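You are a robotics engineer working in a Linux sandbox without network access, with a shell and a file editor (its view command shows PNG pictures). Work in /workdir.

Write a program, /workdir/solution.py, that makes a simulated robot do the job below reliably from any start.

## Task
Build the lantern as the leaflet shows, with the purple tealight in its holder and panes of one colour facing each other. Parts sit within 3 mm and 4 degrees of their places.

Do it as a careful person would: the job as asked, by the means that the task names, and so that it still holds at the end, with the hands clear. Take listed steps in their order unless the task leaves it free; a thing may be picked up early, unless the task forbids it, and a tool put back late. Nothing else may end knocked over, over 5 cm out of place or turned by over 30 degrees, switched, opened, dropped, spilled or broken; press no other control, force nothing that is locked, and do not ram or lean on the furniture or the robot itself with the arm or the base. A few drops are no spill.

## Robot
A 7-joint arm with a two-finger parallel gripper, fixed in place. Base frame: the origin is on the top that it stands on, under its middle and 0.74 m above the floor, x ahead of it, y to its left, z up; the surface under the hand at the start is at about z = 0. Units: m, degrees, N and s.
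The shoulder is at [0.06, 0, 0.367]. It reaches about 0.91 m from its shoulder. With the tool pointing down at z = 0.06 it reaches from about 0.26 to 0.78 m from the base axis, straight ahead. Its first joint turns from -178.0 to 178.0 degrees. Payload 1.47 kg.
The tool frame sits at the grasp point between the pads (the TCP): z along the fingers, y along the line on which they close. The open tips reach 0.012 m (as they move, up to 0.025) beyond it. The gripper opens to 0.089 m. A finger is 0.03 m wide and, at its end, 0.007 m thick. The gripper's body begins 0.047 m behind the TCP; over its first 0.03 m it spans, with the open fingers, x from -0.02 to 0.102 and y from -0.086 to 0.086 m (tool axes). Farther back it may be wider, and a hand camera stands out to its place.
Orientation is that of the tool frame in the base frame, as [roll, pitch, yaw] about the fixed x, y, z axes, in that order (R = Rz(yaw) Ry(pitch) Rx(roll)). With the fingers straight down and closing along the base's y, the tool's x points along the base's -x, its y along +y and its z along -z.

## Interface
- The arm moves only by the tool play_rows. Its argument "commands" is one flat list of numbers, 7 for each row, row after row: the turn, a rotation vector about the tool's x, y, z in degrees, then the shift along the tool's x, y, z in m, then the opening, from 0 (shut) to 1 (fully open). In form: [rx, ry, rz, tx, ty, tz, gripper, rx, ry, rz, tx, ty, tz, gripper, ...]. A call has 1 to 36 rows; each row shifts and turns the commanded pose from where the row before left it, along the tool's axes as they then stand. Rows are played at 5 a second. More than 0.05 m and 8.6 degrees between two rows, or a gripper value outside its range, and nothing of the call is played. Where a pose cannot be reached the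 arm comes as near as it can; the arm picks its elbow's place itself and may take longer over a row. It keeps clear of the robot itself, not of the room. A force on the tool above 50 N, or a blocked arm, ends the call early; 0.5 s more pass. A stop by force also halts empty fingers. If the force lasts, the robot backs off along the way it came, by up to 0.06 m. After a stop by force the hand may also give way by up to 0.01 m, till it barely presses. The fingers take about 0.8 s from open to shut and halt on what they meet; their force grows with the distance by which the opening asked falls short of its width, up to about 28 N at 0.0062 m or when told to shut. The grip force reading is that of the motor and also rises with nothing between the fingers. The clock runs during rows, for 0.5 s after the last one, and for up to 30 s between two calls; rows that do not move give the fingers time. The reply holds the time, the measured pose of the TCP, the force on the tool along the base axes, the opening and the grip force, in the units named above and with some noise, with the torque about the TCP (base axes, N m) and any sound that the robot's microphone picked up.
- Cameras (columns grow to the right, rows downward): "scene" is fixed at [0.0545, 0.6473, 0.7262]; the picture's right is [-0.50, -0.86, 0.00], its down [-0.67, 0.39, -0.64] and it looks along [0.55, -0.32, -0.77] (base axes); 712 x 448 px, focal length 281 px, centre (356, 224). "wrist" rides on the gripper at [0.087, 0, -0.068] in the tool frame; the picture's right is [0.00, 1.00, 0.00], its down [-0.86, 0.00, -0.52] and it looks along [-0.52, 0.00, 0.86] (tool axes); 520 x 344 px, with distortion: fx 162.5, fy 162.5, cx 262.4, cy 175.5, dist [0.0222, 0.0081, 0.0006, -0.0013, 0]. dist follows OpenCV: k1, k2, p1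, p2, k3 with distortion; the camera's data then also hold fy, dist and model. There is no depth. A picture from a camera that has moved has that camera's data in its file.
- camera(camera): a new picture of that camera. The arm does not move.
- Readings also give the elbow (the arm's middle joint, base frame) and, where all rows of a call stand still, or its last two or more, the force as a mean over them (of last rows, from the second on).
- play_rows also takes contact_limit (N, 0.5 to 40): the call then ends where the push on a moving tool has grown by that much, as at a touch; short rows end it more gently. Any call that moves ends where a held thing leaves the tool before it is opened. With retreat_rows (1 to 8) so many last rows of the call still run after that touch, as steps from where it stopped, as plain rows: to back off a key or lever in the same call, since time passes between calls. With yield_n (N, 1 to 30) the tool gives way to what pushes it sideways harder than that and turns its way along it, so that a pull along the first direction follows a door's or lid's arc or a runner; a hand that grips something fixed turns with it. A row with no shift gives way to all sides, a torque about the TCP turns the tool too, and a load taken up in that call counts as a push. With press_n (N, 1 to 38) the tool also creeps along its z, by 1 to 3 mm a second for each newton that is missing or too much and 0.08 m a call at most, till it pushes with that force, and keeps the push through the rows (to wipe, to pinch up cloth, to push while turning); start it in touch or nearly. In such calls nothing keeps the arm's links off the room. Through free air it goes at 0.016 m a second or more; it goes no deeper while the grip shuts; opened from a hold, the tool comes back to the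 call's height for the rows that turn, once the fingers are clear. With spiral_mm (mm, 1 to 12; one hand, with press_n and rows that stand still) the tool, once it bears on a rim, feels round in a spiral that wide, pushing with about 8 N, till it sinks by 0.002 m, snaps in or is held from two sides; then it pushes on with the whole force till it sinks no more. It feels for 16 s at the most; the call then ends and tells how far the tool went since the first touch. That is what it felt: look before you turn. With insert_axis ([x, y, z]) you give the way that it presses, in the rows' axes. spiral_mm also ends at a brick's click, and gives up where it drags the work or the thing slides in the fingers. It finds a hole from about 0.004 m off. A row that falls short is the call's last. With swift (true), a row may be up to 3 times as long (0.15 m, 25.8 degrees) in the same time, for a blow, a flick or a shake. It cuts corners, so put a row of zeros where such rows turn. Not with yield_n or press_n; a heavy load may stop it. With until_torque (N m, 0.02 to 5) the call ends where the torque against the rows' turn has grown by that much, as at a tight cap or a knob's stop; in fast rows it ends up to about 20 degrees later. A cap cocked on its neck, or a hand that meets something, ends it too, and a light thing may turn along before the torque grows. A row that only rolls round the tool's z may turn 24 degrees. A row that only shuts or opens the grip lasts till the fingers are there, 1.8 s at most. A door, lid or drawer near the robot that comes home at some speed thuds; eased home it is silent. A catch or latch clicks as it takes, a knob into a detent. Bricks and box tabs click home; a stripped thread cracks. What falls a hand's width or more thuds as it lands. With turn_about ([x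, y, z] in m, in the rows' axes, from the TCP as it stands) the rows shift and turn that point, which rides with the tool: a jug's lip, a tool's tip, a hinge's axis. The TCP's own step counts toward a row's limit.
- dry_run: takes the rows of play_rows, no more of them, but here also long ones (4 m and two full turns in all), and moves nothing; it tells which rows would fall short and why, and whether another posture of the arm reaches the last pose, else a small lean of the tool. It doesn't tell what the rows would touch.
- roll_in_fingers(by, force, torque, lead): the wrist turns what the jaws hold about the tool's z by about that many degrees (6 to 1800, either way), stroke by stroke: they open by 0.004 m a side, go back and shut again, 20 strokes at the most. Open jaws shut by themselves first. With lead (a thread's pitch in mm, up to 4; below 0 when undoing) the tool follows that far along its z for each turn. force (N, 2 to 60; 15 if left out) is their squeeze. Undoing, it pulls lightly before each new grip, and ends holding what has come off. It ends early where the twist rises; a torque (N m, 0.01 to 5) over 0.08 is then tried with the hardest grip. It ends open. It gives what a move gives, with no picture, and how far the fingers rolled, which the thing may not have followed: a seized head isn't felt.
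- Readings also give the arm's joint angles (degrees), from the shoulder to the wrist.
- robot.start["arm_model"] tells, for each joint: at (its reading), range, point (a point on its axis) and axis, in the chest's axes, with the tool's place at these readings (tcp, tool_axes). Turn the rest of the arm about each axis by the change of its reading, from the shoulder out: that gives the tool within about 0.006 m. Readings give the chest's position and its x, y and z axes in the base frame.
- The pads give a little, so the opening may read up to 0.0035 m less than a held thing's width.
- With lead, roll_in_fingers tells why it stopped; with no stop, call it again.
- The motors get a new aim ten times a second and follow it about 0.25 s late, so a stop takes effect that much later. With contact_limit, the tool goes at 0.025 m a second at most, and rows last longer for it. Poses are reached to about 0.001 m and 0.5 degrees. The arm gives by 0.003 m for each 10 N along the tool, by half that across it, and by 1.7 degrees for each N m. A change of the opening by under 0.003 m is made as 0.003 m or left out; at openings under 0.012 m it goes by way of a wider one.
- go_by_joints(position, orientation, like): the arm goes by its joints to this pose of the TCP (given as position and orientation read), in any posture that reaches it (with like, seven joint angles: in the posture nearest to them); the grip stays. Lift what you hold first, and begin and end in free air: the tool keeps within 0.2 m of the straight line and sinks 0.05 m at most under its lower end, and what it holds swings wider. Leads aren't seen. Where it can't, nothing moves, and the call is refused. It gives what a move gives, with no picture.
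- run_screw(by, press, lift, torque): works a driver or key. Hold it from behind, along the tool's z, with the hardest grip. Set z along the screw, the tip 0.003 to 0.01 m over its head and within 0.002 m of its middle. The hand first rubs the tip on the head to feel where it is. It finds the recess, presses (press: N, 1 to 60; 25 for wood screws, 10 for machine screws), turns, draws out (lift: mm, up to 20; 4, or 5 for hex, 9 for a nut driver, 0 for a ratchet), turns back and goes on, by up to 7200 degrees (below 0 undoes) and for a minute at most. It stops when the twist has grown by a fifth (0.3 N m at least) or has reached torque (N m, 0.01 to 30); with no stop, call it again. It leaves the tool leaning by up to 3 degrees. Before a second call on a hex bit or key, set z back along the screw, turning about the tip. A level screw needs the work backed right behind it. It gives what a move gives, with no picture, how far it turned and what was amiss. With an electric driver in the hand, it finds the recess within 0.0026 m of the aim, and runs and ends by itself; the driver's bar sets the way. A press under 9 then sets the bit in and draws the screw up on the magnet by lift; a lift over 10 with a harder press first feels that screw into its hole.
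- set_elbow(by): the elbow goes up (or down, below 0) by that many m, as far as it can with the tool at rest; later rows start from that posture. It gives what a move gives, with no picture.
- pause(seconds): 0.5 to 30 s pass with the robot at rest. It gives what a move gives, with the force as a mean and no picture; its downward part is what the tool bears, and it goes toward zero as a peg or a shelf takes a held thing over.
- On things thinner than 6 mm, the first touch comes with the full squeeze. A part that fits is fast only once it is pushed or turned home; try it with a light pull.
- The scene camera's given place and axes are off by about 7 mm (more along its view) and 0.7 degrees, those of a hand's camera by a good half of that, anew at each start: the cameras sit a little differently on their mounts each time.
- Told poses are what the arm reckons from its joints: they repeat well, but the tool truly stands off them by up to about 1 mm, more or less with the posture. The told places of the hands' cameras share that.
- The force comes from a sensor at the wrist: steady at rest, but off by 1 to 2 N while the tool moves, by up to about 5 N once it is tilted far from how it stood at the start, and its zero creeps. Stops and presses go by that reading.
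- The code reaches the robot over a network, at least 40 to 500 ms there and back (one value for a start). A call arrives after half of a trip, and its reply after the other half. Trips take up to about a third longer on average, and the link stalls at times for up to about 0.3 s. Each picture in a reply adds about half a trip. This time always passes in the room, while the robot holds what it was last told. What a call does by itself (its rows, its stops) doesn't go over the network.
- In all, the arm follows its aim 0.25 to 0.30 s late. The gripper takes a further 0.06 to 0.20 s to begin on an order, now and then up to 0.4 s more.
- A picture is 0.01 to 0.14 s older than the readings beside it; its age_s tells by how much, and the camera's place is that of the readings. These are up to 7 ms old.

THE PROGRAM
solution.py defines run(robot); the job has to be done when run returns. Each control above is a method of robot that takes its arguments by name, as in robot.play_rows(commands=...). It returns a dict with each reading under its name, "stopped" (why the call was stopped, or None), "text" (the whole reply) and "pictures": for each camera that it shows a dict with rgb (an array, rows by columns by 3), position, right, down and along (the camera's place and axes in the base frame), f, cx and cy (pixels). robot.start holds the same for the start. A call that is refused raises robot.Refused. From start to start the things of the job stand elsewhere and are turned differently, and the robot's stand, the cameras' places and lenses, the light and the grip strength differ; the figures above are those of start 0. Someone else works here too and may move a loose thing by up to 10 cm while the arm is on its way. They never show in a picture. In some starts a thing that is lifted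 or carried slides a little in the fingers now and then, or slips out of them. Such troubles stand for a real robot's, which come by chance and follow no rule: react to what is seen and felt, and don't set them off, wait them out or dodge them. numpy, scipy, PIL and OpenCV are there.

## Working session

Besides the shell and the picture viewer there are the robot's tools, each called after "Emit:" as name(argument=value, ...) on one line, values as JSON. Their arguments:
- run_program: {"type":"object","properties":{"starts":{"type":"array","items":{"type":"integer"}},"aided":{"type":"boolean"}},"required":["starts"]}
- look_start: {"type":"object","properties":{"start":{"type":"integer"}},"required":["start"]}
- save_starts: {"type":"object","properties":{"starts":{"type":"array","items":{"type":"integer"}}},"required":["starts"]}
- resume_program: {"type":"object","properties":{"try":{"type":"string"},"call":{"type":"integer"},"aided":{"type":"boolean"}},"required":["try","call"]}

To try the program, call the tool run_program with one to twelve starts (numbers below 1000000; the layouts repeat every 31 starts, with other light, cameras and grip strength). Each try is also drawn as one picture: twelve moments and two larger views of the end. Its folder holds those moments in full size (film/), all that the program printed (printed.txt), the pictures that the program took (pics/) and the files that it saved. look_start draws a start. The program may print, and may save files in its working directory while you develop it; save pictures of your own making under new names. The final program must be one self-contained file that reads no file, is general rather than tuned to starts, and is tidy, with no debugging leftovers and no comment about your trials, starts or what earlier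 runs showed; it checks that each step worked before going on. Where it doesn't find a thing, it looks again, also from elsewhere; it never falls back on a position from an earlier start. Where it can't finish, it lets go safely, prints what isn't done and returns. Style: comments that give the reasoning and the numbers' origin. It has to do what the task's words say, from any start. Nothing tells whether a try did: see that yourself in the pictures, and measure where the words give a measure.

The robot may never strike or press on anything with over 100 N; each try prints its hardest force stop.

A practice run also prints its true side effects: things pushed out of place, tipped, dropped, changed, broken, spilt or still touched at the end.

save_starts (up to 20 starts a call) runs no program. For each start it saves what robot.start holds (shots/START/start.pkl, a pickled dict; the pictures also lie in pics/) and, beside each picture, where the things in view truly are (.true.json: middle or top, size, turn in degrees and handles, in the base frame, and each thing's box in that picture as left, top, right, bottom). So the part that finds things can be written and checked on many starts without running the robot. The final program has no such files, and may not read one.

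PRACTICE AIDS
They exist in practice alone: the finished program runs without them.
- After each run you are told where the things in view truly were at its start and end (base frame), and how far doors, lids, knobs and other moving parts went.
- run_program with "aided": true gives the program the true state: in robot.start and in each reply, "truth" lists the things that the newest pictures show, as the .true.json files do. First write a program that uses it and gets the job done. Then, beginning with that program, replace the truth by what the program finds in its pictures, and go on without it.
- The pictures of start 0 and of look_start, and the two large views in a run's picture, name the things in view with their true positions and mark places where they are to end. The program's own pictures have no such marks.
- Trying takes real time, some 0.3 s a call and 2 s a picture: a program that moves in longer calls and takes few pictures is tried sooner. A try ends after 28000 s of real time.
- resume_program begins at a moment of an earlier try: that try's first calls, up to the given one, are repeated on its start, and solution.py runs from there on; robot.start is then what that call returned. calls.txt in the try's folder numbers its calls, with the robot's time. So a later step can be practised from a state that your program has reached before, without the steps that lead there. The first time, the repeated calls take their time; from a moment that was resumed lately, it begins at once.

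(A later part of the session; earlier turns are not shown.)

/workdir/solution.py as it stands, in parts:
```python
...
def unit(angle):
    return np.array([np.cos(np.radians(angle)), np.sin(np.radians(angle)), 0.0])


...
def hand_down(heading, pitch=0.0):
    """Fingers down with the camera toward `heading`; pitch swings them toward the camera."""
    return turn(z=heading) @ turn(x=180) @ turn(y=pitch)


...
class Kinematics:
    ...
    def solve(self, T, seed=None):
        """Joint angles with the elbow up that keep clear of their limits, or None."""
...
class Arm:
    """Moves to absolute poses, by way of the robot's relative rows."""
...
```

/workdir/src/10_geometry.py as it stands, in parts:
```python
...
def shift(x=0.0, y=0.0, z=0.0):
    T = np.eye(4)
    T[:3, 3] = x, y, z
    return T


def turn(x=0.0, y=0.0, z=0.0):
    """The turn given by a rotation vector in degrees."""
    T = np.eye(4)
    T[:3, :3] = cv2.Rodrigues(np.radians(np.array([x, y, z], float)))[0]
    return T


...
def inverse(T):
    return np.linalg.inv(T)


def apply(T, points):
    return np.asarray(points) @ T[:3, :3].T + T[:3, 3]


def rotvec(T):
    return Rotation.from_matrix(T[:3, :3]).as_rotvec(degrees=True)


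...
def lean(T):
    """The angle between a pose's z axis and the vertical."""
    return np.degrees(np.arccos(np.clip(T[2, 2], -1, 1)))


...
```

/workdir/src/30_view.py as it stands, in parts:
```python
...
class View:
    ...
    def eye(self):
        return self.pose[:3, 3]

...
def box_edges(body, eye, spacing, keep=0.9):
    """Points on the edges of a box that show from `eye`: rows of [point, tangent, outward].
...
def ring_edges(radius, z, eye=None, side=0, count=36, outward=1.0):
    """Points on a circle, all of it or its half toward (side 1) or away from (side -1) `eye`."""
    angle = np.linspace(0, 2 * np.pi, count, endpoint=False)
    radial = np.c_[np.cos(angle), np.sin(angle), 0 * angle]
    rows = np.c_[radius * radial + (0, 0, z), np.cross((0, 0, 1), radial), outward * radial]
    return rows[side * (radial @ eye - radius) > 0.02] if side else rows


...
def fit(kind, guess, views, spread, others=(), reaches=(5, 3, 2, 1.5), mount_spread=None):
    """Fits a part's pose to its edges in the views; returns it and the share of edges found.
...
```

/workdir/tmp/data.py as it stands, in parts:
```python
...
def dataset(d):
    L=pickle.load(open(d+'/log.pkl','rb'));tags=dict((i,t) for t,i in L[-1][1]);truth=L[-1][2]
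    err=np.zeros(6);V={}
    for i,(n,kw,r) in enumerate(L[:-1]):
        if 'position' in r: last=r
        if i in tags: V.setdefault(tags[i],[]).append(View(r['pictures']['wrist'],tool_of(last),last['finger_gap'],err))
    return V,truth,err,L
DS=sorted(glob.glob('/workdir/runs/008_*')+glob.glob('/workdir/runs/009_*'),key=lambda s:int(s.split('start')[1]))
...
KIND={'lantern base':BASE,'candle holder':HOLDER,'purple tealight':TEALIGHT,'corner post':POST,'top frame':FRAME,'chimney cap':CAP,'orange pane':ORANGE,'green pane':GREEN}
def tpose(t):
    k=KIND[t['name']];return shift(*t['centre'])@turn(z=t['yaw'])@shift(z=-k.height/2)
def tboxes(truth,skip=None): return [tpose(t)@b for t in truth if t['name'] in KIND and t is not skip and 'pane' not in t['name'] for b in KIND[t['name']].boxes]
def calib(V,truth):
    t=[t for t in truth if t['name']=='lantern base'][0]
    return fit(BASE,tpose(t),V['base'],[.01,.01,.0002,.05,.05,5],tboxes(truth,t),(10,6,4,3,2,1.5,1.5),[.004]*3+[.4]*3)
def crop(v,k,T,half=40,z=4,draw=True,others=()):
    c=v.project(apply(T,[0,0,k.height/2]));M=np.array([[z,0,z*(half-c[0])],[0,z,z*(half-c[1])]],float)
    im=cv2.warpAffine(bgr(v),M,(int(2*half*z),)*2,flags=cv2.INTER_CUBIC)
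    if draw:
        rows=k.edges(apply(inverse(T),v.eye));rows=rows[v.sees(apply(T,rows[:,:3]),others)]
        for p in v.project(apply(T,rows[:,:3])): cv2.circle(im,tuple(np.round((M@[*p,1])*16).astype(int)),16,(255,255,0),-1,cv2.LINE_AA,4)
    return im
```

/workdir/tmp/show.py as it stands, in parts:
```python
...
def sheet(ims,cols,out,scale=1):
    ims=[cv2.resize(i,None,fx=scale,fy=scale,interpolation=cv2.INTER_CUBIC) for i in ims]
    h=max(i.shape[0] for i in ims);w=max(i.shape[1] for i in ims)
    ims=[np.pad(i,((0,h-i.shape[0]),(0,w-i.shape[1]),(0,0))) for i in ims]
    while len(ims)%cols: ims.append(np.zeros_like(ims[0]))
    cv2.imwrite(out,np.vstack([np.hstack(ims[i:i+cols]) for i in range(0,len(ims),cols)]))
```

```bash
cd /workdir && cat tmp/rec.py tmp/col.py tmp/data.py tmp/f1.py tmp/f2.py tmp/show.py
```

```text
class Recorder:
    def __init__(s, robot):
        s._r = robot; s.start = robot.start; s.Refused = robot.Refused; s.log = [("start", {}, robot.start)]
    def __getattr__(s, name):
        def call(**kw):
            try: r = getattr(s._r, name)(**kw)
            except s.Refused as e:
                s.log.append((name, kw, str(e))); raise
            s.log.append((name, kw, r)); return r
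        return call
    def save(s):
        import pickle
        pickle.dump(s.log, open("log.pkl", "wb"))
def route(arm,B,height):
    K=arm.kinematics;A=arm.aim
    goal=K.solve(B)
    up=shift(z=max(0,height-A[2,3]))@A; over=shift(z=max(0,height-B[2,3]))@B
    a0,a1=K.azimuth(up[:3,3]),K.azimuth(over[:3,3])
    r0,r1=[np.linalg.norm((T[:3,3]-K.shoulder)[:2]) for T in (up,over)]
    h0,h1=bearing(A[:3,1])+90,bearing(B[:3,1])+90
    want=(a1-a0)-(goal[6]-arm.joints[6]); dh=want+wrap(h1-h0-want)
    t0,t1=turn(z=-h0)@up,turn(z=-h1)@over
    n=int(max(np.hypot(r1-r0,np.radians(a1-a0)*max(r0,r1))/0.035,abs(over[2,3]-up[2,3])/0.03,(abs(dh)+np.linalg.norm(rotvec(inverse(t0)@t1)))/7.5))+1
    def ln(P,Q): 
        m=int(distance(P,Q)/0.03)+1
        return [between(P,Q,(i+1)/m) for i in range(m)] if distance(P,Q)>1e-6 else []
    out=ln(A,up)
    for s in np.linspace(0,1,n+1)[1:]:
        T=turn(z=h0+s*dh)@between(t0,t1,s)
        T[:3,3]=K.shoulder+(r0+s*(r1-r0))*unit(a0+s*(a1-a0)); T[2,3]=up[2,3]+s*(over[2,3]-up[2,3])
        out.append(T)
    return out+ln(over,B)+[B]
def work(robot):
    arm=Arm(robot);K=arm.kinematics;tags=[];truth={}
    def pic(tag):
        r=robot.camera(camera='wrist');tags.append((tag,len(robot.log)-1))
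        for t in r['truth']:
            if 'size' in t: truth[(t['name'],tuple(np.round(t['centre'],2)))]=t
    def go(T,h):
        s=arm.follow(route(arm,T,h))
        if s or distance(arm.pose,T)>0.003: print('!!',s,distance(arm.pose,T),arm.joints)
    arm.line(shift(z=0.36-arm.aim[2,3])@arm.aim)
    for az in ((-60,0,60) if arm.pose[1,3]<0 else (60,0,-60)):
        T=shift(*(K.shoulder*[1,1,0]+0.45*unit(az)+[0,0,0.36]))@hand_down(az,20)
        go(T,0.36)
        if abs(arm.joints[2])>20:
            arm.reading=robot.go_by_joints(position=T[:3,3].tolist(),orientation=Rotation.from_matrix(T[:3,:3]).as_euler('xyz',degrees=True).tolist(),like=K.solve(T).tolist());arm.aim=T
        pic('survey')
    th=lambda n:[t for k,t in truth.items() if k[0].endswith(n)]
    obs=list(PEDESTAL)
    for t in truth.values():
        P=shift(*t['centre'])@turn(z=t['yaw']);s=np.array(t['size'])/2
        if t['name']=='lantern leaflet':
            obs.append(P@shift(0,-0.0965,-0.133)@turn(x=-28)@box((-.21,.21),(-.005,.03),(0,.30)))
        elif t['centre'][2]<0.3: obs.append(P@box(*[(-v,v) for v in s]))
    def hover(p,h,z):
        az=K.azimuth(p)
        for dz in (0,0.03,0.06):
          for tilt in (0,10,-10,20,-20,30,40):
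            for dh in (0,20,-20,40,-40):
                R=turn(*(-tilt*unit(az+90)))@hand_down(h+dh)
                T=shift(*p)@R@shift(z=-(z+dz-p[2]))
                if K.solve(T) is not None and clearance(T@hand_boxes(FULL_GAP),obs)>0.015: return T
    def visit(tag,p,hs,z):
        for h in hs:
            T=hover(np.array(p),h,z)
            if T is None: print('no hover',tag,h);continue
            for ht in (0.2,0.25,0.3,0.34):
                r=route(arm,T,ht)
                if all(clearance(P@hand_boxes(FULL_GAP),obs)>0.012 for P in r): break
            go(T,ht);pic(tag)
    b=th('base')[0]['centre'];az=K.azimuth(b)
    visit('base',b,[az-135,az-45,az+45,az+135],0.11);visit('base',b,[az],0.2)
    for n in ('holder','tealight','cap'):
        p=th(n)[0]['centre'];az=K.azimuth(p);visit(n,p,[az-120,az,az+120],0.18)
    ps=sorted(th('post'),key=lambda t:np.linalg.norm(np.subtract(t['centre'],b)))
    for t in (ps[0],ps[-1]):
        p=t['centre'][:2]+[0.12];az=K.azimuth(p);visit('post',p,[az-120,az,az+120],0.18)
    ps=sorted(th('pane'),key=lambda t:np.linalg.norm(np.subtract(t['centre'],b)))
    for t in (ps[0],ps[-1]):
        p=t['centre'][:2]+[0.1];az=K.azimuth(p);visit('pane',p,[az-120,az,az+120],0.17)
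    p=th('frame')[0]['centre'];az=K.azimuth(p);visit('frame',p,[az-90,az,az+90],0.17)
    go(shift(z=0.1)@arm.aim,0.2)
    robot.log.append(('tags',tags,list(truth.values())))
def run(robot):
    r=Recorder(robot)
    try: work(r)
    finally: r.save()
import sys;sys.path.insert(0,'/workdir/tmp')
import pickle,glob,os
def load_src(*names):
    g={}
    fs=sorted(glob.glob('/workdir/src/*.py'))
    for f in fs: exec(compile(open(f).read(),f,'exec'),g)
    return g
globals().update(load_src())
from show import sheet
np.set_printoptions(precision=2,suppress=True,linewidth=170)
def tool_of(r):
    T=shift(*r['position']);T[:3,:3]=Rotation.from_euler('xyz',r['orientation'],degrees=True).as_matrix();return T
def dataset(d):
    L=pickle.load(open(d+'/log.pkl','rb'));tags=dict((i,t) for t,i in L[-1][1]);truth=L[-1][2]
    err=np.zeros(6);V={}
    for i,(n,kw,r) in enumerate(L[:-1]):
        if 'position' in r: last=r
        if i in tags: V.setdefault(tags[i],[]).append(View(r['pictures']['wrist'],tool_of(last),last['finger_gap'],err))
    return V,truth,err,L
DS=sorted(glob.glob('/workdir/runs/008_*')+glob.glob('/workdir/runs/009_*'),key=lambda s:int(s.split('start')[1]))
def bgr(v): return v.rgb[:,:,::-1].astype(np.uint8).copy()
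KIND={'lantern base':BASE,'candle holder':HOLDER,'purple tealight':TEALIGHT,'corner post':POST,'top frame':FRAME,'chimney cap':CAP,'orange pane':ORANGE,'green pane':GREEN}
def tpose(t):
    k=KIND[t['name']];return shift(*t['centre'])@turn(z=t['yaw'])@shift(z=-k.height/2)
def tboxes(truth,skip=None): return [tpose(t)@b for t in truth if t['name'] in KIND and t is not skip and 'pane' not in t['name'] for b in KIND[t['name']].boxes]
def calib(V,truth):
    t=[t for t in truth if t['name']=='lantern base'][0]
    return fit(BASE,tpose(t),V['base'],[.01,.01,.0002,.05,.05,5],tboxes(truth,t),(10,6,4,3,2,1.5,1.5),[.004]*3+[.4]*3)
def crop(v,k,T,half=40,z=4,draw=True,others=()):
    c=v.project(apply(T,[0,0,k.height/2]));M=np.array([[z,0,z*(half-c[0])],[0,z,z*(half-c[1])]],float)
    im=cv2.warpAffine(bgr(v),M,(int(2*half*z),)*2,flags=cv2.INTER_CUBIC)
    if draw:
        rows=k.edges(apply(inverse(T),v.eye));rows=rows[v.sees(apply(T,rows[:,:3]),others)]
        for p in v.project(apply(T,rows[:,:3])): cv2.circle(im,tuple(np.round((M@[*p,1])*16).astype(int)),16,(255,255,0),-1,cv2.LINE_AA,4)
    return im
from data import *
import time
ims=[]
for d in DS:
    V,truth,err,L=dataset(d);t0=time.time()
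    T,q=calib(V,truth);t=[t for t in truth if t['name']=='lantern base'][0]
    v=V['base'][0];mt=inverse(v.tool)@v.told
    print(d[-8:],'mount',mt[:3,3]*1000,round(lean(mt),1),v.focal,'err',err[:3]*1000,err[3:],'base',(T-tpose(t))[:3,3]*1000,round(q,2),round(time.time()-t0,2))
    per=[(fit(BASE,T,[v],[.01,.01,.0002,.05,.05,5],tboxes(truth,t))[0]-T)[:2,3]*1000 for v in V['base']];print('   per view',*per)
    for tag,name in (('holder','candle holder'),('tealight','purple tealight'),('cap','chimney cap'),('frame','top frame')):
        t=[t for t in truth if t['name']==name][0];k=KIND[name]
        P,q=fit(k,tpose(t),V[tag],[.005,.005,.005,20,20,5],tboxes(truth,t),(5,4,3,3,2,1.5))
        print('   ',tag,(apply(P,[0,0,k.height/2])-t['centre'])*1000,round(lean(P),1),t['tilt'],round(q,2))
        if d in DS[:3] and tag!='frame': ims+=[crop(v,k,P,32 if tag=='cap' else 22,200/(64 if tag=='cap' else 44)) for v in V[tag]]
sheet(ims,9,'tmp/a.png')
from data import *
L=pickle.load(open('runs/004_start1/log.pkl','rb'))
m=np.load('tmp/m4.npy');err=np.r_[m[:3],np.degrees(m[3:6])]
V=[View(l[1]['pictures']['wrist'],tool_of(l[2]),0.089,err) for l in L]
def ortho(v,T,half,res,gain=1,step=0.002):
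    g=np.arange(-half,half+res/2,res); X,Y=np.meshgrid(g,-g)
    uv=v.project(apply(T,np.stack([X,Y,0*X],-1))).astype(np.float32)
    im=np.clip(cv2.remap(v.rgb,uv[...,0],uv[...,1],cv2.INTER_CUBIC)[:,:,::-1]*gain,0,255).astype(np.uint8).copy()
    c=len(g)//2
    for k in np.arange(-half,half+1e-9,step):
        a=int(round((k+half)/res)); s=7 if abs(k/0.01-round(k/0.01))<1e-6 else 3
        cv2.line(im,(a,c-s),(a,c+s),(255,255,0));cv2.line(im,(c-s,a),(c+s,a),(255,255,0))
    return im
if __name__=='__main__':
    ims=[]
    for i in (13,9):
        d=np.array([0.665,0.22,0.016])-V[i].eye;print(d,np.degrees(np.arctan2(np.hypot(*d[:2]),-d[2])))
        for z in (0.023,0.011): ims.append(ortho(V[i],shift(0.665,0.22,z)@turn(z=bearing(d)-90),0.03,0.00014))
    d=np.array([0.636,0.326,0.03])-V[12].eye;print(d)
    ims.append(ortho(V[12],shift(0.636,0.326,0.009)@turn(z=bearing(d)-90)@turn(x=90)@shift(y=0.02),0.06,0.00028))
    for s in (3,11):
        S=pickle.load(open(f'shots/{s}/start.pkl','rb'));v=View(S['pictures']['scene'],np.eye(4),0.089,np.zeros(6))
        c={3:(0.717,0.26,0.009),11:(0.686,-0.293,0.009)}[s];d=np.array(c)-v.eye;print(d)
        ims.append(ortho(v,shift(*c)@turn(z=bearing(d)-90)@turn(x=90)@shift(y=0.02),0.06,0.00028))
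    d=np.array([0.192,-0.098,0.03])-V[21].eye;print(d)
    ims.append(ortho(V[21],shift(0.192,-0.098,0.009)@turn(z=47),0.09,0.00042,1.5,0.01))
    sheet(ims,4,'tmp/a.png')
import sys,cv2,numpy as np,pickle
def sheet(ims,cols,out,scale=1):
    ims=[cv2.resize(i,None,fx=scale,fy=scale,interpolation=cv2.INTER_CUBIC) for i in ims]
    h=max(i.shape[0] for i in ims);w=max(i.shape[1] for i in ims)
    ims=[np.pad(i,((0,h-i.shape[0]),(0,w-i.shape[1]),(0,0))) for i in ims]
    while len(ims)%cols: ims.append(np.zeros_like(ims[0]))
    cv2.imwrite(out,np.vstack([np.hstack(ims[i:i+cols]) for i in range(0,len(ims),cols)]))
```

View /workdir/start0/pics/000_scene.png

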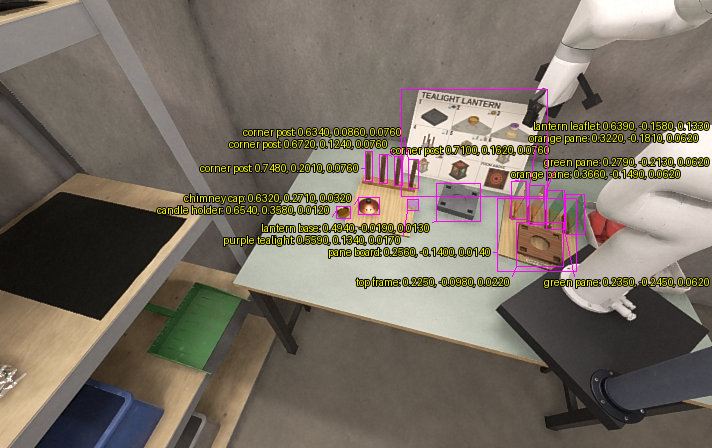

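View /workdir/tmp/a.png

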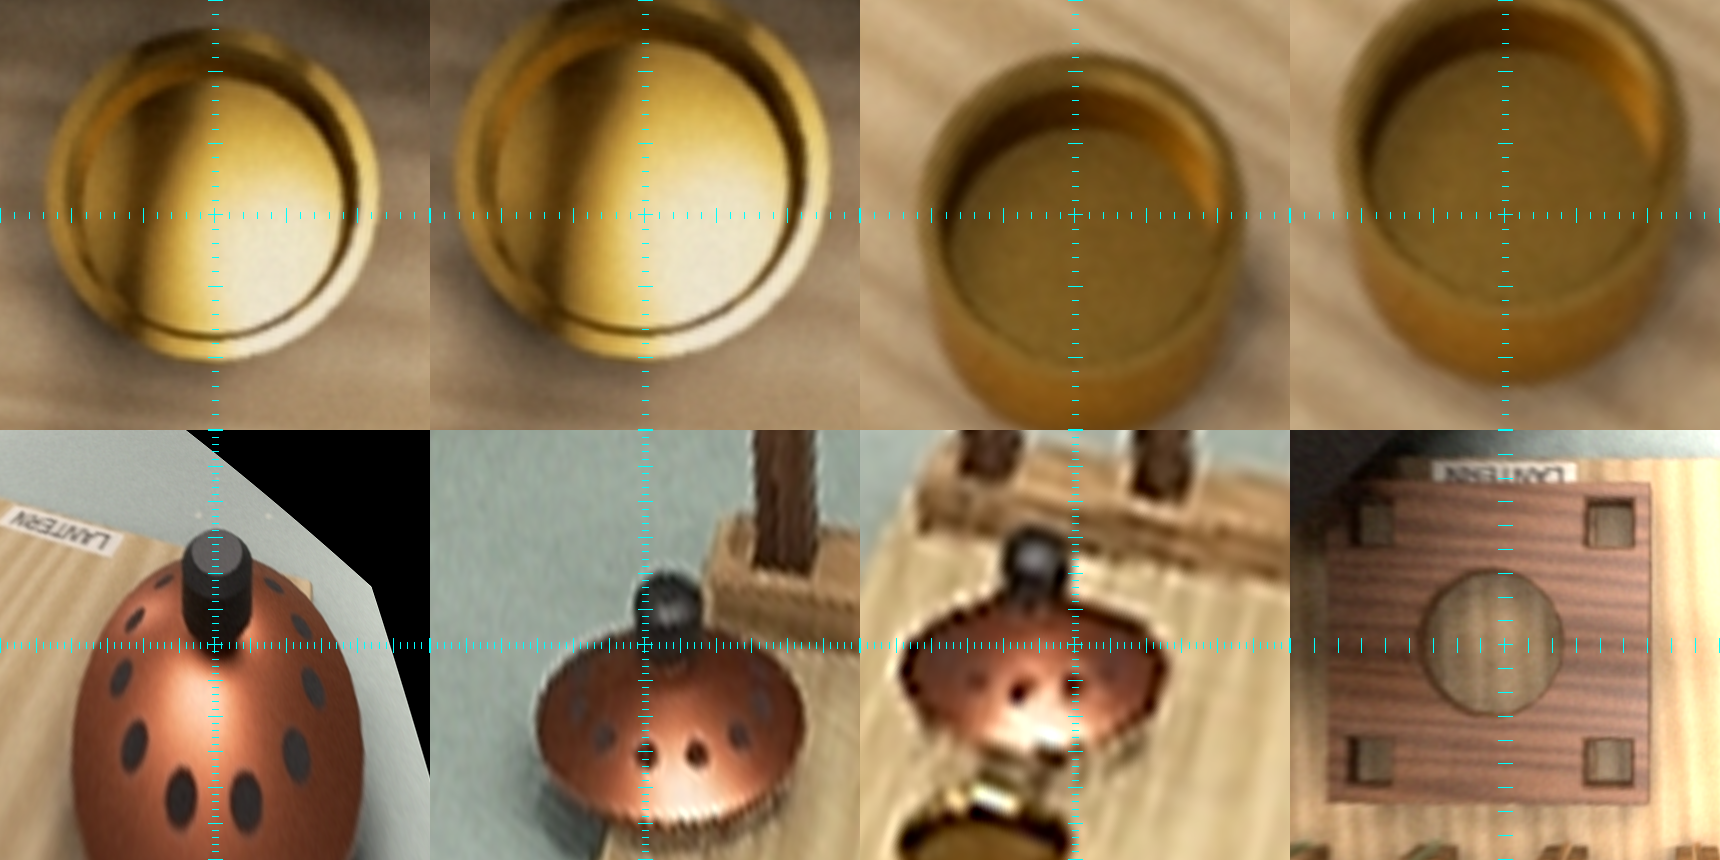

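```bash
cd /workdir && cat tmp/tr.py; ls shots/0 shots/0/pics runs/008_start0 runs/008_start0/pics | head -80; cat shots/0/pics/*scene*.true.json | head -c 2500
```

```text
import pickle, numpy as np, cv2, json,sys
for s in map(int,sys.argv[1:]):
    d=pickle.load(open(f'shots/{s}/start.pkl','rb'))
    print('---',s,d['position'],d['orientation'],d['pictures']['scene']['position'],d['pictures']['scene']['f'],d['pictures']['wrist']['f'])
    T={}
    for c in ['scene','wrist']:
        for t in json.load(open(f'shots/{s}/pics/000_{c}.true.json'))['things']:
            T[(t['name'],tuple(t.get('centre',t.get('top',[0]))))]=t
    seen=set()
    o=''
    for k in sorted(T):
        t=T[k]
        if 'size' not in t: print(t); continue
        if t['name'] in seen or t['name']=='orange pane' : continue
        seen.add(t['name'])
        o+=f" | {t['name'].split()[-1]} {t['centre']} {t['yaw']:.0f}"+(f" T{t['tilt']}" if t['tilt']>2 else '')
    print(o)
runs/008_start0:
calls.txt
film
film.png
log.pkl
pics
printed.txt
solution.py

runs/008_start0/pics:
000_scene.json
000_scene.png
000_wrist.json
000_wrist.png
004_wrist.json
004_wrist.png
008_wrist.json
008_wrist.png
012_wrist.json
012_wrist.png
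015_wrist.json
015_wrist.png
018_wrist.json
018_wrist.png
021_wrist.json
021_wrist.png
024_wrist.json
024_wrist.png
027_wrist.json
027_wrist.png
029_wrist.json
029_wrist.png
032_wrist.json
032_wrist.png
034_wrist.json
034_wrist.png
038_wrist.json
038_wrist.png
041_wrist.json
041_wrist.png
043_wrist.json
043_wrist.png
046_wrist.json
046_wrist.png
048_wrist.json
048_wrist.png
051_wrist.json
051_wrist.png
055_wrist.json
055_wrist.png
058_wrist.json
058_wrist.png
060_wrist.json
060_wrist.png
063_wrist.json
063_wrist.png
065_wrist.json
065_wrist.png
068_wrist.json
068_wrist.png
072_wrist.json
072_wrist.png
075_wrist.json
075_wrist.png
077_wrist.json
077_wrist.png
081_wrist.json
081_wrist.png
083_wrist.json
083_wrist.png
086_wrist.json
086_wrist.png
088_wrist.json
088_wrist.png
091_wrist.json
091_wrist.png
093_wrist.json
093_wrist.png

shots/0:
{"time_s": 0.0, "things": [{"name": "lantern base", "centre": [0.494, -0.019, 0.013], "size": [0.126, 0.126, 0.026], "yaw": -144.0, "tilt": 0, "foot_top_z": [0.0, 0.026], "box": [436, 183, 480, 221]}, {"name": "corner post", "centre": [0.748, 0.201, 0.076], "size": [0.016, 0.016, 0.13], "yaw": 45.0, "tilt": 0, "foot_top_z": [0.011, 0.141], "box": [365, 151, 372, 181]}, {"name": "orange pane", "centre": [0.366, -0.149, 0.062], "size": [0.084, 0.003, 0.105], "yaw": -54.0, "tilt": 2, "foot_top_z": [0.009, 0.114], "box": [511, 181, 526, 219]}, {"name": "corner post", "centre": [0.71, 0.162, 0.076], "size": [0.016, 0.016, 0.13], "yaw": 135.0, "tilt": 0, "foot_top_z": [0.011, 0.141], "box": [379, 154, 387, 183]}, {"name": "green pane", "centre": [0.279, -0.213, 0.062], "size": [0.084, 0.003, 0.105], "yaw": -54.0, "tilt": 2, "foot_top_z": [0.009, 0.114], "box": [546, 190, 564, 229]}, {"name": "corner post", "centre": [0.672, 0.124, 0.076], "size":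 [0.016, 0.016, 0.13], "yaw": 45.0, "tilt": 0, "foot_top_z": [0.011, 0.141], "box": [394, 156, 402, 185]}, {"name": "orange pane", "centre": [0.322, -0.181, 0.062], "size": [0.084, 0.003, 0.105], "yaw": -54.0, "tilt": 2, "foot_top_z": [0.009, 0.114], "box": [529, 185, 544, 224]}, {"name": "corner post", "centre": [0.634, 0.086, 0.076], "size": [0.016, 0.016, 0.13], "yaw": 135.0, "tilt": 0, "foot_top_z": [0.011, 0.141], "box": [408, 159, 418, 188]}, {"name": "green pane", "centre": [0.235, -0.245, 0.062], "size": [0.084, 0.003, 0.105], "yaw": -54.0, "tilt": 2, "foot_top_z": [0.009, 0.114], "box": [565, 194, 584, 234]}, {"name": "candle holder", "centre": [0.654, 0.358, 0.012], "size": [0.046, 0.046, 0.014], "yaw": 133.0, "tilt": 14, "foot_top_z": [0.0, 0.025], "box": [336, 206, 350, 218]}, {"name": "purple tealight", "centre": [0.559, 0.134, 0.017], "size": [0.038, 0.038, 0.015], "yaw": 140.0, "tilt": 0, "foot_top_z": [0.009, 0.024], "box": [407, 199, 418, 210]}, {"name": "top frame", "centre": [0.225, -0.098, 0.022], "size": [0.124, 0.124, 0.011], "yaw": -144.0, "tilt": 0, "foot_top_z": [0.016, 0.027], "box": [516, 222, 563, 266]}, {"name": "chimney cap", "centre": [0.632, 0.271, 0.032], "size": [0.076, 0.076, 0.045], "yaw": 45.0, "tilt": 0, "foot_top_z": [0.009, 0.054], "box": [358, 197, 379, 214]}, {"name": "lantern leaflet", "centre": [0.639, -0.158, 0.133], "size": [0.42, 0.193, 0.265], "yaw": -139.0, "tilt": 0, "foot_top_z": [0.0, 0.265], "box": [401, 89, 547, 196]}, {"name": "pane board", "centre": [0.256, -0.14, 0
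```

```bash
cd /workdir && cat > tmp/f3.py <<'EOF'
from data import *
import time
class H2(Holder):
    tone=np.array([0.35,0.35,-1.0])
    def edges(self,eye):
        far=ring_edges(self.radius,self.height,count=48); far=far[(far[:,6:8]@eye[:2])<self.radius]
        return np.vstack([far,ring_edges(self.radius,0,eye,1,count=48),ring_edges(0.0195,0.002,eye,-1,outward=0)])
k=H2();ims=[]
for d in DS:
    V,truth,err,L=dataset(d);calib(V,truth)
    t=[t for t in truth if t['name']=='candle holder'][0]
    res=[]
    for tilt in [(0,0)]+[(18*np.cos(a),18*np.sin(a)) for a in np.arange(6)*np.pi/3]:
        g=tpose(t)@shift(z=0.007)@turn(*tilt)@shift(z=-0.007)
        P,q=fit(k,g,V['holder'],[.005,.005,.005,20,20,5],tboxes(truth,t),(4,3,3,2,1.5))
        res.append((q,P))
    q,P=max(res,key=lambda r:r[0])
    print(d[-8:],(apply(P,[0,0,k.height/2])-t['centre'])*1000,round(lean(P),1),t['tilt'],round(q,2),[(round(r[0],2),round(lean(r[1]))) for r in res])
    ims+=[crop(v,k,P,22,200/44) for v in V['holder']]
sheet(ims,9,'tmp/a.png')
EOF
python tmp/f3.py
```

```text
8_start0 [0.24 0.59 1.1 ] 10.6 14 0.8 [(0.8, 11), (0.73, 13), (0.78, 11), (0.75, 21), (0.73, 15), (0.75, 16), (0.79, 12)]
8_start2 [-0.21  0.94  2.59] 2.2 0 0.9 [(0.88, 2), (0.88, 3), (0.75, 12), (0.87, 2), (0.89, 2), (0.86, 1), (0.9, 2)]
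9_start4 [-0.69  0.06  1.06] 17.3 22 0.83 [(0.64, 4), (0.69, 15), (0.68, 21), (0.83, 18), (0.79, 21), (0.83, 17), (0.69, 11)]
9_start5 [0.12 0.5  2.23] 0.9 0 0.87 [(0.85, 1), (0.86, 4), (0.83, 3), (0.87, 1), (0.84, 3), (0.86, 3), (0.82, 3)]
9_start9 [-0.15 -0.55  0.75] 21.0 21 0.85 [(0.7, 12), (0.85, 21), (0.82, 20), (0.77, 15), (0.74, 10), (0.71, 9), (0.66, 13)]
_start10 [-1.02 -0.27  1.39] 11.6 15 0.85 [(0.84, 11), (0.81, 11), (0.8, 11), (0.85, 12), (0.84, 10), (0.68, 13), (0.74, 16)]
_start12 [-0.27  0.75  1.98] 0.6 0 0.89 [(0.88, 1), (0.89, 1), (0.89, 1), (0.88, 1), (0.87, 2), (0.88, 1), (0.89, 0)]
_start15 [ 0.33 -0.51  0.6 ] 13.0 0 0.72 [(0.69, 11), (0.7, 12), (0.71, 7), (0.7, 15), (0.69, 17), (0.72, 13), (0.69, 13)]
```

View /workdir/tmp/a.png

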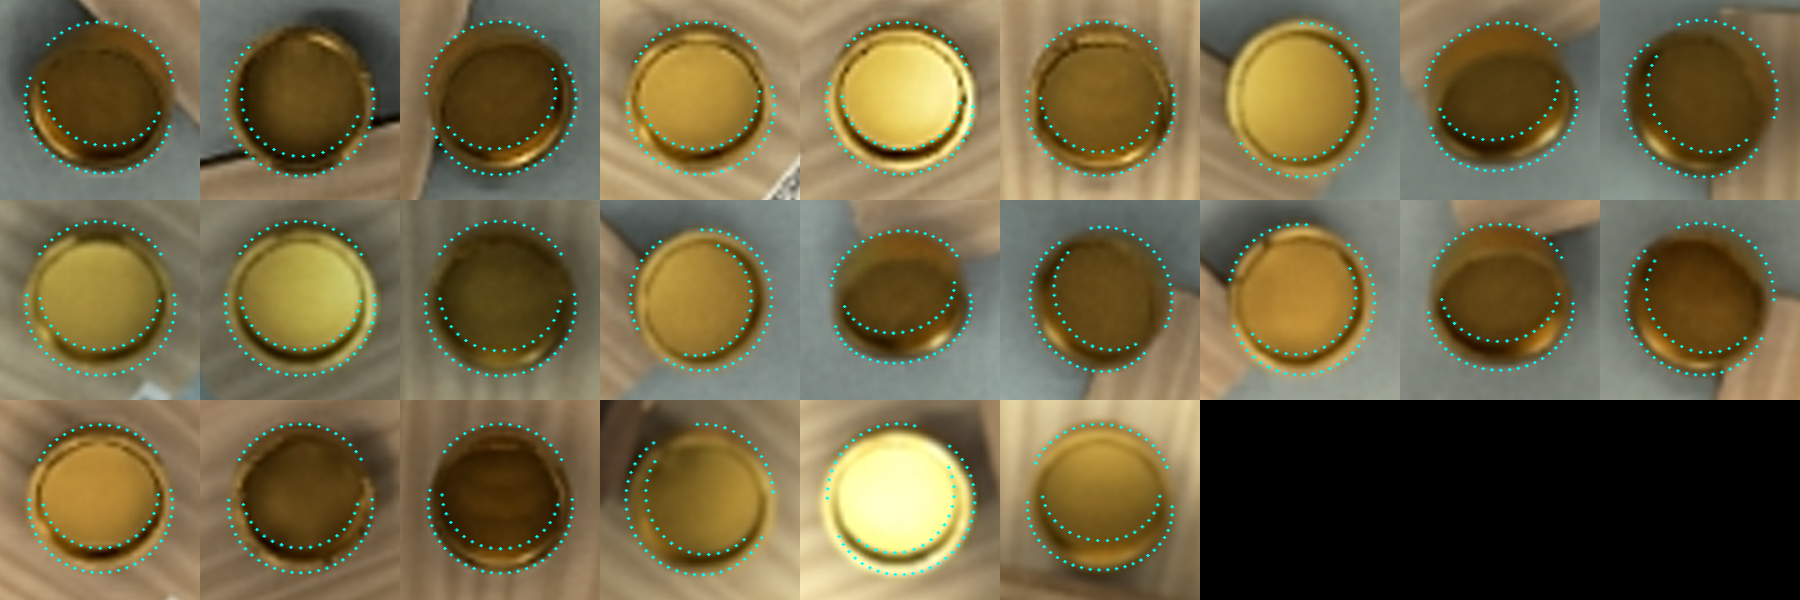

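```bash
cd /workdir && cat > tmp/ex4.py <<'EOF'
def run(robot):
    np.set_printoptions(precision=1,suppress=True)
    arm=Arm(robot);K=arm.kinematics
    def gj(T):
        q=K.solve(T);q0=arm.joints;t0=arm.reading['t']
        if q is None: print('no ik');return
        try: arm.reading=robot.go_by_joints(position=T[:3,3].tolist(),orientation=Rotation.from_matrix(T[:3,:3]).as_euler('xyz',degrees=True).tolist(),like=q.tolist())
        except robot.Refused as e: print('refused',e);return
        print('dt %.1f'%(arm.reading['t']-t0),'dq',np.abs(q-q0).max().round(),'qerr',arm.joints-q,'err',(arm.pose-T)[:3,3]*1000,arm.reading['text'][:60].replace('\n','|'))
    P=lambda az,r,z,h,p=0: shift(*(K.shoulder*[1,1,0]+r*unit(az)+[0,0,z]))@hand_down(az+h,p)
    for a in [(-70,.45,.36,0),(70,.45,.36,0),(70,.45,.36,120),(70,.45,.36,-120),(60,.65,.3,0,20),(-60,.3,.33,90),(-50,.3,.33,90),(-50,.3,.30,90),(0,.3,.3,0),(0,.3,.15,0),(0,.22,.15,0)]:
        gj(P(*a))
    print(arm.reading['text'])
EOF
cat src/*.py tmp/ex4.py > solution.py
```

```text
(no output)
```

Emit:
run_program(starts=[0], aided=true)

```text
start 0: the program ran to its end; ended at 29 s after 11 calls; force stops 0; side effects: none; picture: runs/010_start0/film.png
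truly, at the start (base frame, m): lantern base middle [0.494, -0.019, 0.013], turned -144.0 degrees; corner post middle [0.748, 0.201, 0.076], turned 45.0 degrees; orange pane middle [0.366, -0.149, 0.062], turned -54.0 degrees; corner post middle [0.71, 0.162, 0.076], turned 135.0 degrees; green pane middle [0.279, -0.213, 0.062], turned -54.0 degrees; corner post middle [0.672, 0.124, 0.076], turned 45.0 degrees; orange pane middle [0.322, -0.181, 0.062], turned -54.0 degrees; corner post middle [0.634, 0.086, 0.076], turned 135.0 degrees; green pane middle [0.235, -0.245, 0.062], turned -54.0 degrees; candle holder middle [0.654, 0.358, 0.012], turned 133.0 degrees; purple tealight middle [0.559, 0.134, 0.017], turned 140.0 degrees; top frame middle [0.225, -0.098, 0.022], turned -144.0 degrees; chimney cap middle [0.632, 0.271, 0.032], turned 45.0 degrees; lantern leaflet middle [0.639, -0.158, 0.133], turned -139.0 degrees; pane board middle [0.256, -0.14, 0.014], turned -144.0 degrees
truly, at the end (base frame, m): lantern base middle [0.494, -0.019, 0.013], turned -144.0 degrees; corner post middle [0.748, 0.201, 0.076], turned 45.0 degrees; orange pane middle [0.366, -0.149, 0.062], turned -54.0 degrees; corner post middle [0.71, 0.162, 0.076], turned 135.0 degrees; green pane middle [0.279, -0.213, 0.062], turned -54.0 degrees; corner post middle [0.672, 0.124, 0.076], turned 45.0 degrees; orange pane middle [0.322, -0.181, 0.062], turned -54.0 degrees; corner post middle [0.634, 0.086, 0.076], turned 135.0 degrees; green pane middle [0.235, -0.245, 0.062], turned -54.0 degrees; candle holder middle [0.654, 0.358, 0.012], turned 133.0 degrees; purple tealight middle [0.559, 0.134, 0.017], turned 140.0 degrees; top frame middle [0.225, -0.098, 0.022], turned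 -144.0 degrees; chimney cap middle [0.632, 0.271, 0.032], turned 45.0 degrees; pane board middle [0.256, -0.14, 0.014], turned -144.0 degrees; lantern leaflet middle [0.639, -0.158, 0.133], turned -139.0 degrees; red t-shirt middle [0.115, -0.337, 0.027], its own corners (two of the hem, then the upper outer ends) [[0.042, -0.373, 0.005], [0.097, -0.209, 0.006], [0.179, -0.31, 0.005], [0.109, -0.361, 0.005]], the middle of its top edge [0.181, -0.309, 0.006], 19% lying open
dt 3.7 dq 149.0 qerr [ 1.1  0.1 -1.1 -0.1 -0.1  0.2 -0.2] err [-0.4 -0.3  0.5] t: 3.7|position: [0.2136, -0.4232, 0.3605]|orientation: [-18
dt 3.6 dq 139.0 qerr [-4.6 -0.1  4.4  0.2  0.5 -0.1 -0.3] err [-0.5 -0.1  0. ] t: 7.3|position: [0.2135, 0.4228, 0.36]|orientation: [-179.9
dt 3.1 dq 120.0 qerr [-3.   0.1  2.9 -0.1  0.4  0.2 -0.1] err [-0.4 -0.3 -0.3] t: 10.4|position: [0.2136, 0.4226, 0.3597]|orientation: [-17
dt 5.4 dq 240.0 qerr [-7.  -0.2  6.7  0.2  0.7 -0.2 -0.6] err [-0.1 -0.3 -0.1] t: 15.8|position: [0.2139, 0.4226, 0.3599]|orientation: [-17
dt 3.2 dq 119.0 qerr [-1.7  0.1  1.9 -0.3 -0.9  0.3  0.7] err [ 0.4 -0.4 -0.2] t: 19.0|position: [0.3855, 0.5625, 0.2998]|orientation: [-17
dt 3.1 dq 118.0 qerr [ 2.2 -0.1 -2.1  0.2 -1.2 -0.1  1.1] err [-0.7  0.1 -0.7] t: 22.1|position: [0.2094, -0.2597, 0.3293]|orientation: [17
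dt 0.9 dq 8.0 qerr [ 0.1 -0.1  0.1  0.2 -0.2 -0.1 -0. ] err [-0.1  0.6 -0.5] t: 23.0|position: [0.2528, -0.2292, 0.3295]|orientation: [17
dt 0.9 dq 5.0 qerr [ 0.4 -0.  -0.4  0.1 -0.3 -0.1  0.1] err [-0.1 -0.1 -0.7] t: 23.9|position: [0.2528, -0.2299, 0.2993]|orientation: [17
dt 2.6 dq 90.0 qerr [-0.2  0.1  0.4 -0.  -0.  -0.   0.3] err [-0.1  0.5 -0.2] t: 26.5|position: [0.36, 0.0005, 0.2998]|orientation: [179.8
dt 1.4 dq 34.0 qerr [-0.3  0.1  0.4 -0.1 -0.1  0.2  0.3] err [0.1 0.2 0. ] t: 27.9|position: [0.3602, 0.0002, 0.15]|orientation: [179.9
dt 1.2 dq 20.0 qerr [-0.1  0.   0.4  0.2  0.1 -0.3  0.2] err [-0.3  0.3 -0.6] t: 29.1|position: [0.2798, 0.0003, 0.1494]|orientation: [179
t: 29.1
position: [0.2798, 0.0003, 0.1494]
orientation: [179.8, -0.1, 0.0]
force: [0.1, -0.3, -0.1]
wrist_torque: [0.05, 0.02, -0.01]
finger_gap: 0.0888
gripper_force: 0.1
joint angles: [-0.1, -30.4, 0.4, 178.6, 0.1, 31.7, 0.2]
elbow: [-0.0428, 0.001, 0.6459]
chest position: [0.0001, -0.0, 0.367]
chest axes: [[1.0, 0.0, 0.0], [0.0, 1.0, 0.0], [0.0, 0.0, 1.0]]
```

```bash
cd /workdir && cat > tmp/f4.py <<'EOF'
from data import *
class P2(Post):
    def edges(self,eye):
        rows=box_edges(self.boxes[0],eye,0.003); return rows[rows[:,6:].any(1)&(rows[:,2]>0.016)]
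ims=[]
for d in DS:
    V,truth,err,L=dataset(d);calib(V,truth)
    b=[t for t in truth if t['name']=='lantern base'][0]['centre']
    for tag,k0 in (('post',P2()),('pane',None)):
        ps=sorted([t for t in truth if t['name'].endswith(tag)],key=lambda t:np.linalg.norm(np.subtract(t['centre'],b)))
        o=''
        for t,vs in ((ps[0],V[tag][:3]),(ps[-1],V[tag][-3:])):
            k=k0 or KIND[t['name']]
            P,q=fit(k,tpose(t),vs,[.005,.005,.005,3,3,5],tboxes(truth,t),(4,3,3,2,1.5))
            D=inverse(tpose(t))@P
            o+=f"  {apply(D,[0,0,k.height/2])*1000-[0,0,k.height*500]} {rotvec(D)} {q:.2f}"
            if d in DS[1:4:2]: ims+=[crop(v,k,P,60,2.5) for v in vs]
        print(d[-7:],tag,o)
sheet(ims,6,'tmp/a.png')
EOF
python tmp/f4.py
```

```text
_start0 post   [ 0.41  0.39 -1.46] [ 0.22 -0.14 -0.21] 0.85  [-0.03 -0.2  -1.67] [ 0.04  0.   -0.92] 0.90
_start0 pane   [-0.48 -0.26 -1.24] [-2.05 -0.11  0.52] 0.70  [-0.07  0.1  -1.19] [-1.82 -0.3   0.36] 0.55
_start2 post   [ 0.31  0.02 -1.37] [ 0.14 -0.13 -0.43] 0.91  [ 0.02  0.27 -0.93] [ 0.13  0.06 -0.9 ] 0.92
_start2 pane   [ 0.09 -0.55 -1.15] [-2.33  0.15 -0.11] 0.64  [ 0.16 -0.16 -1.41] [-1.74  0.2  -0.58] 0.53
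_start4 post   [-0.02 -0.1  -1.24] [ 0.07  0.02 -0.13] 0.90  [ 0.17 -0.14 -0.97] [-0.02 -0.14 -0.07] 0.94
_start4 pane   [ 0.43 -0.39 -1.16] [-2.41  0.13  0.41] 0.50  [ 1.12  0.7  -1.23] [-0.92 -0.14  0.19] 0.38
_start5 post   [ 0.96  0.02 -0.93] [ 0.05 -0.17 -0.12] 0.86  [ 0.29  0.11 -0.8 ] [ 0.06 -0.11 -0.32] 0.96
_start5 pane   [ 0.17  0.04 -0.82] [-1.46  0.14 -0.07] 0.69  [1.11 1.34 4.62] [ 0.99 -1.23 -1.05] 0.26
_start9 post   [-0.04 -0.12 -0.86] [ 0.02 -0.19 -2.1 ] 0.86  [ 0.16  0.09 -0.75] [ 0.12  0.   -1.45] 0.87
_start9 pane   [-0.29  0.29 -0.71] [-1.61  0.03 -0.03] 0.62  [-0.21 -0.21 -0.91] [-1.26 -0.63 -0.24] 0.47
start10 post   [-0.05  0.34 -1.25] [-0.08  0.2  -0.49] 0.81  [ 0.63 -0.2  -1.47] [0.04 0.05 0.69] 0.98
start10 pane   [-0.43  0.32 -1.35] [-1.59  0.01  0.87] 0.64  [-0.14  0.36 -1.11] [-1.71 -0.25  0.73] 0.57
start12 post   [-0.41  0.22 -0.96] [ 0.12 -0.1  -0.29] 0.86  [-0.06  0.04 -1.07] [ 0.14  0.1  -0.54] 0.87
start12 pane   [ 0.07 -0.2  -1.29] [-1.79 -0.06  0.02] 0.63  [ 0.01  1.05 -0.79] [-0.07  0.07 -0.36] 0.54
start15 post   [ 0.66 -0.25 -1.2 ] [-0.1  -0.11  0.52] 0.90  [-0.18  0.34 -1.14] [ 0.12 -0.09  0.9 ] 0.88
start15 pane   [ 0.17 -0.   -1.16] [-1.92 -0.11  0.25] 0.63  [ 0.97  1.67 -1.05] [-0.25  0.03 -0.08] 0.38
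```

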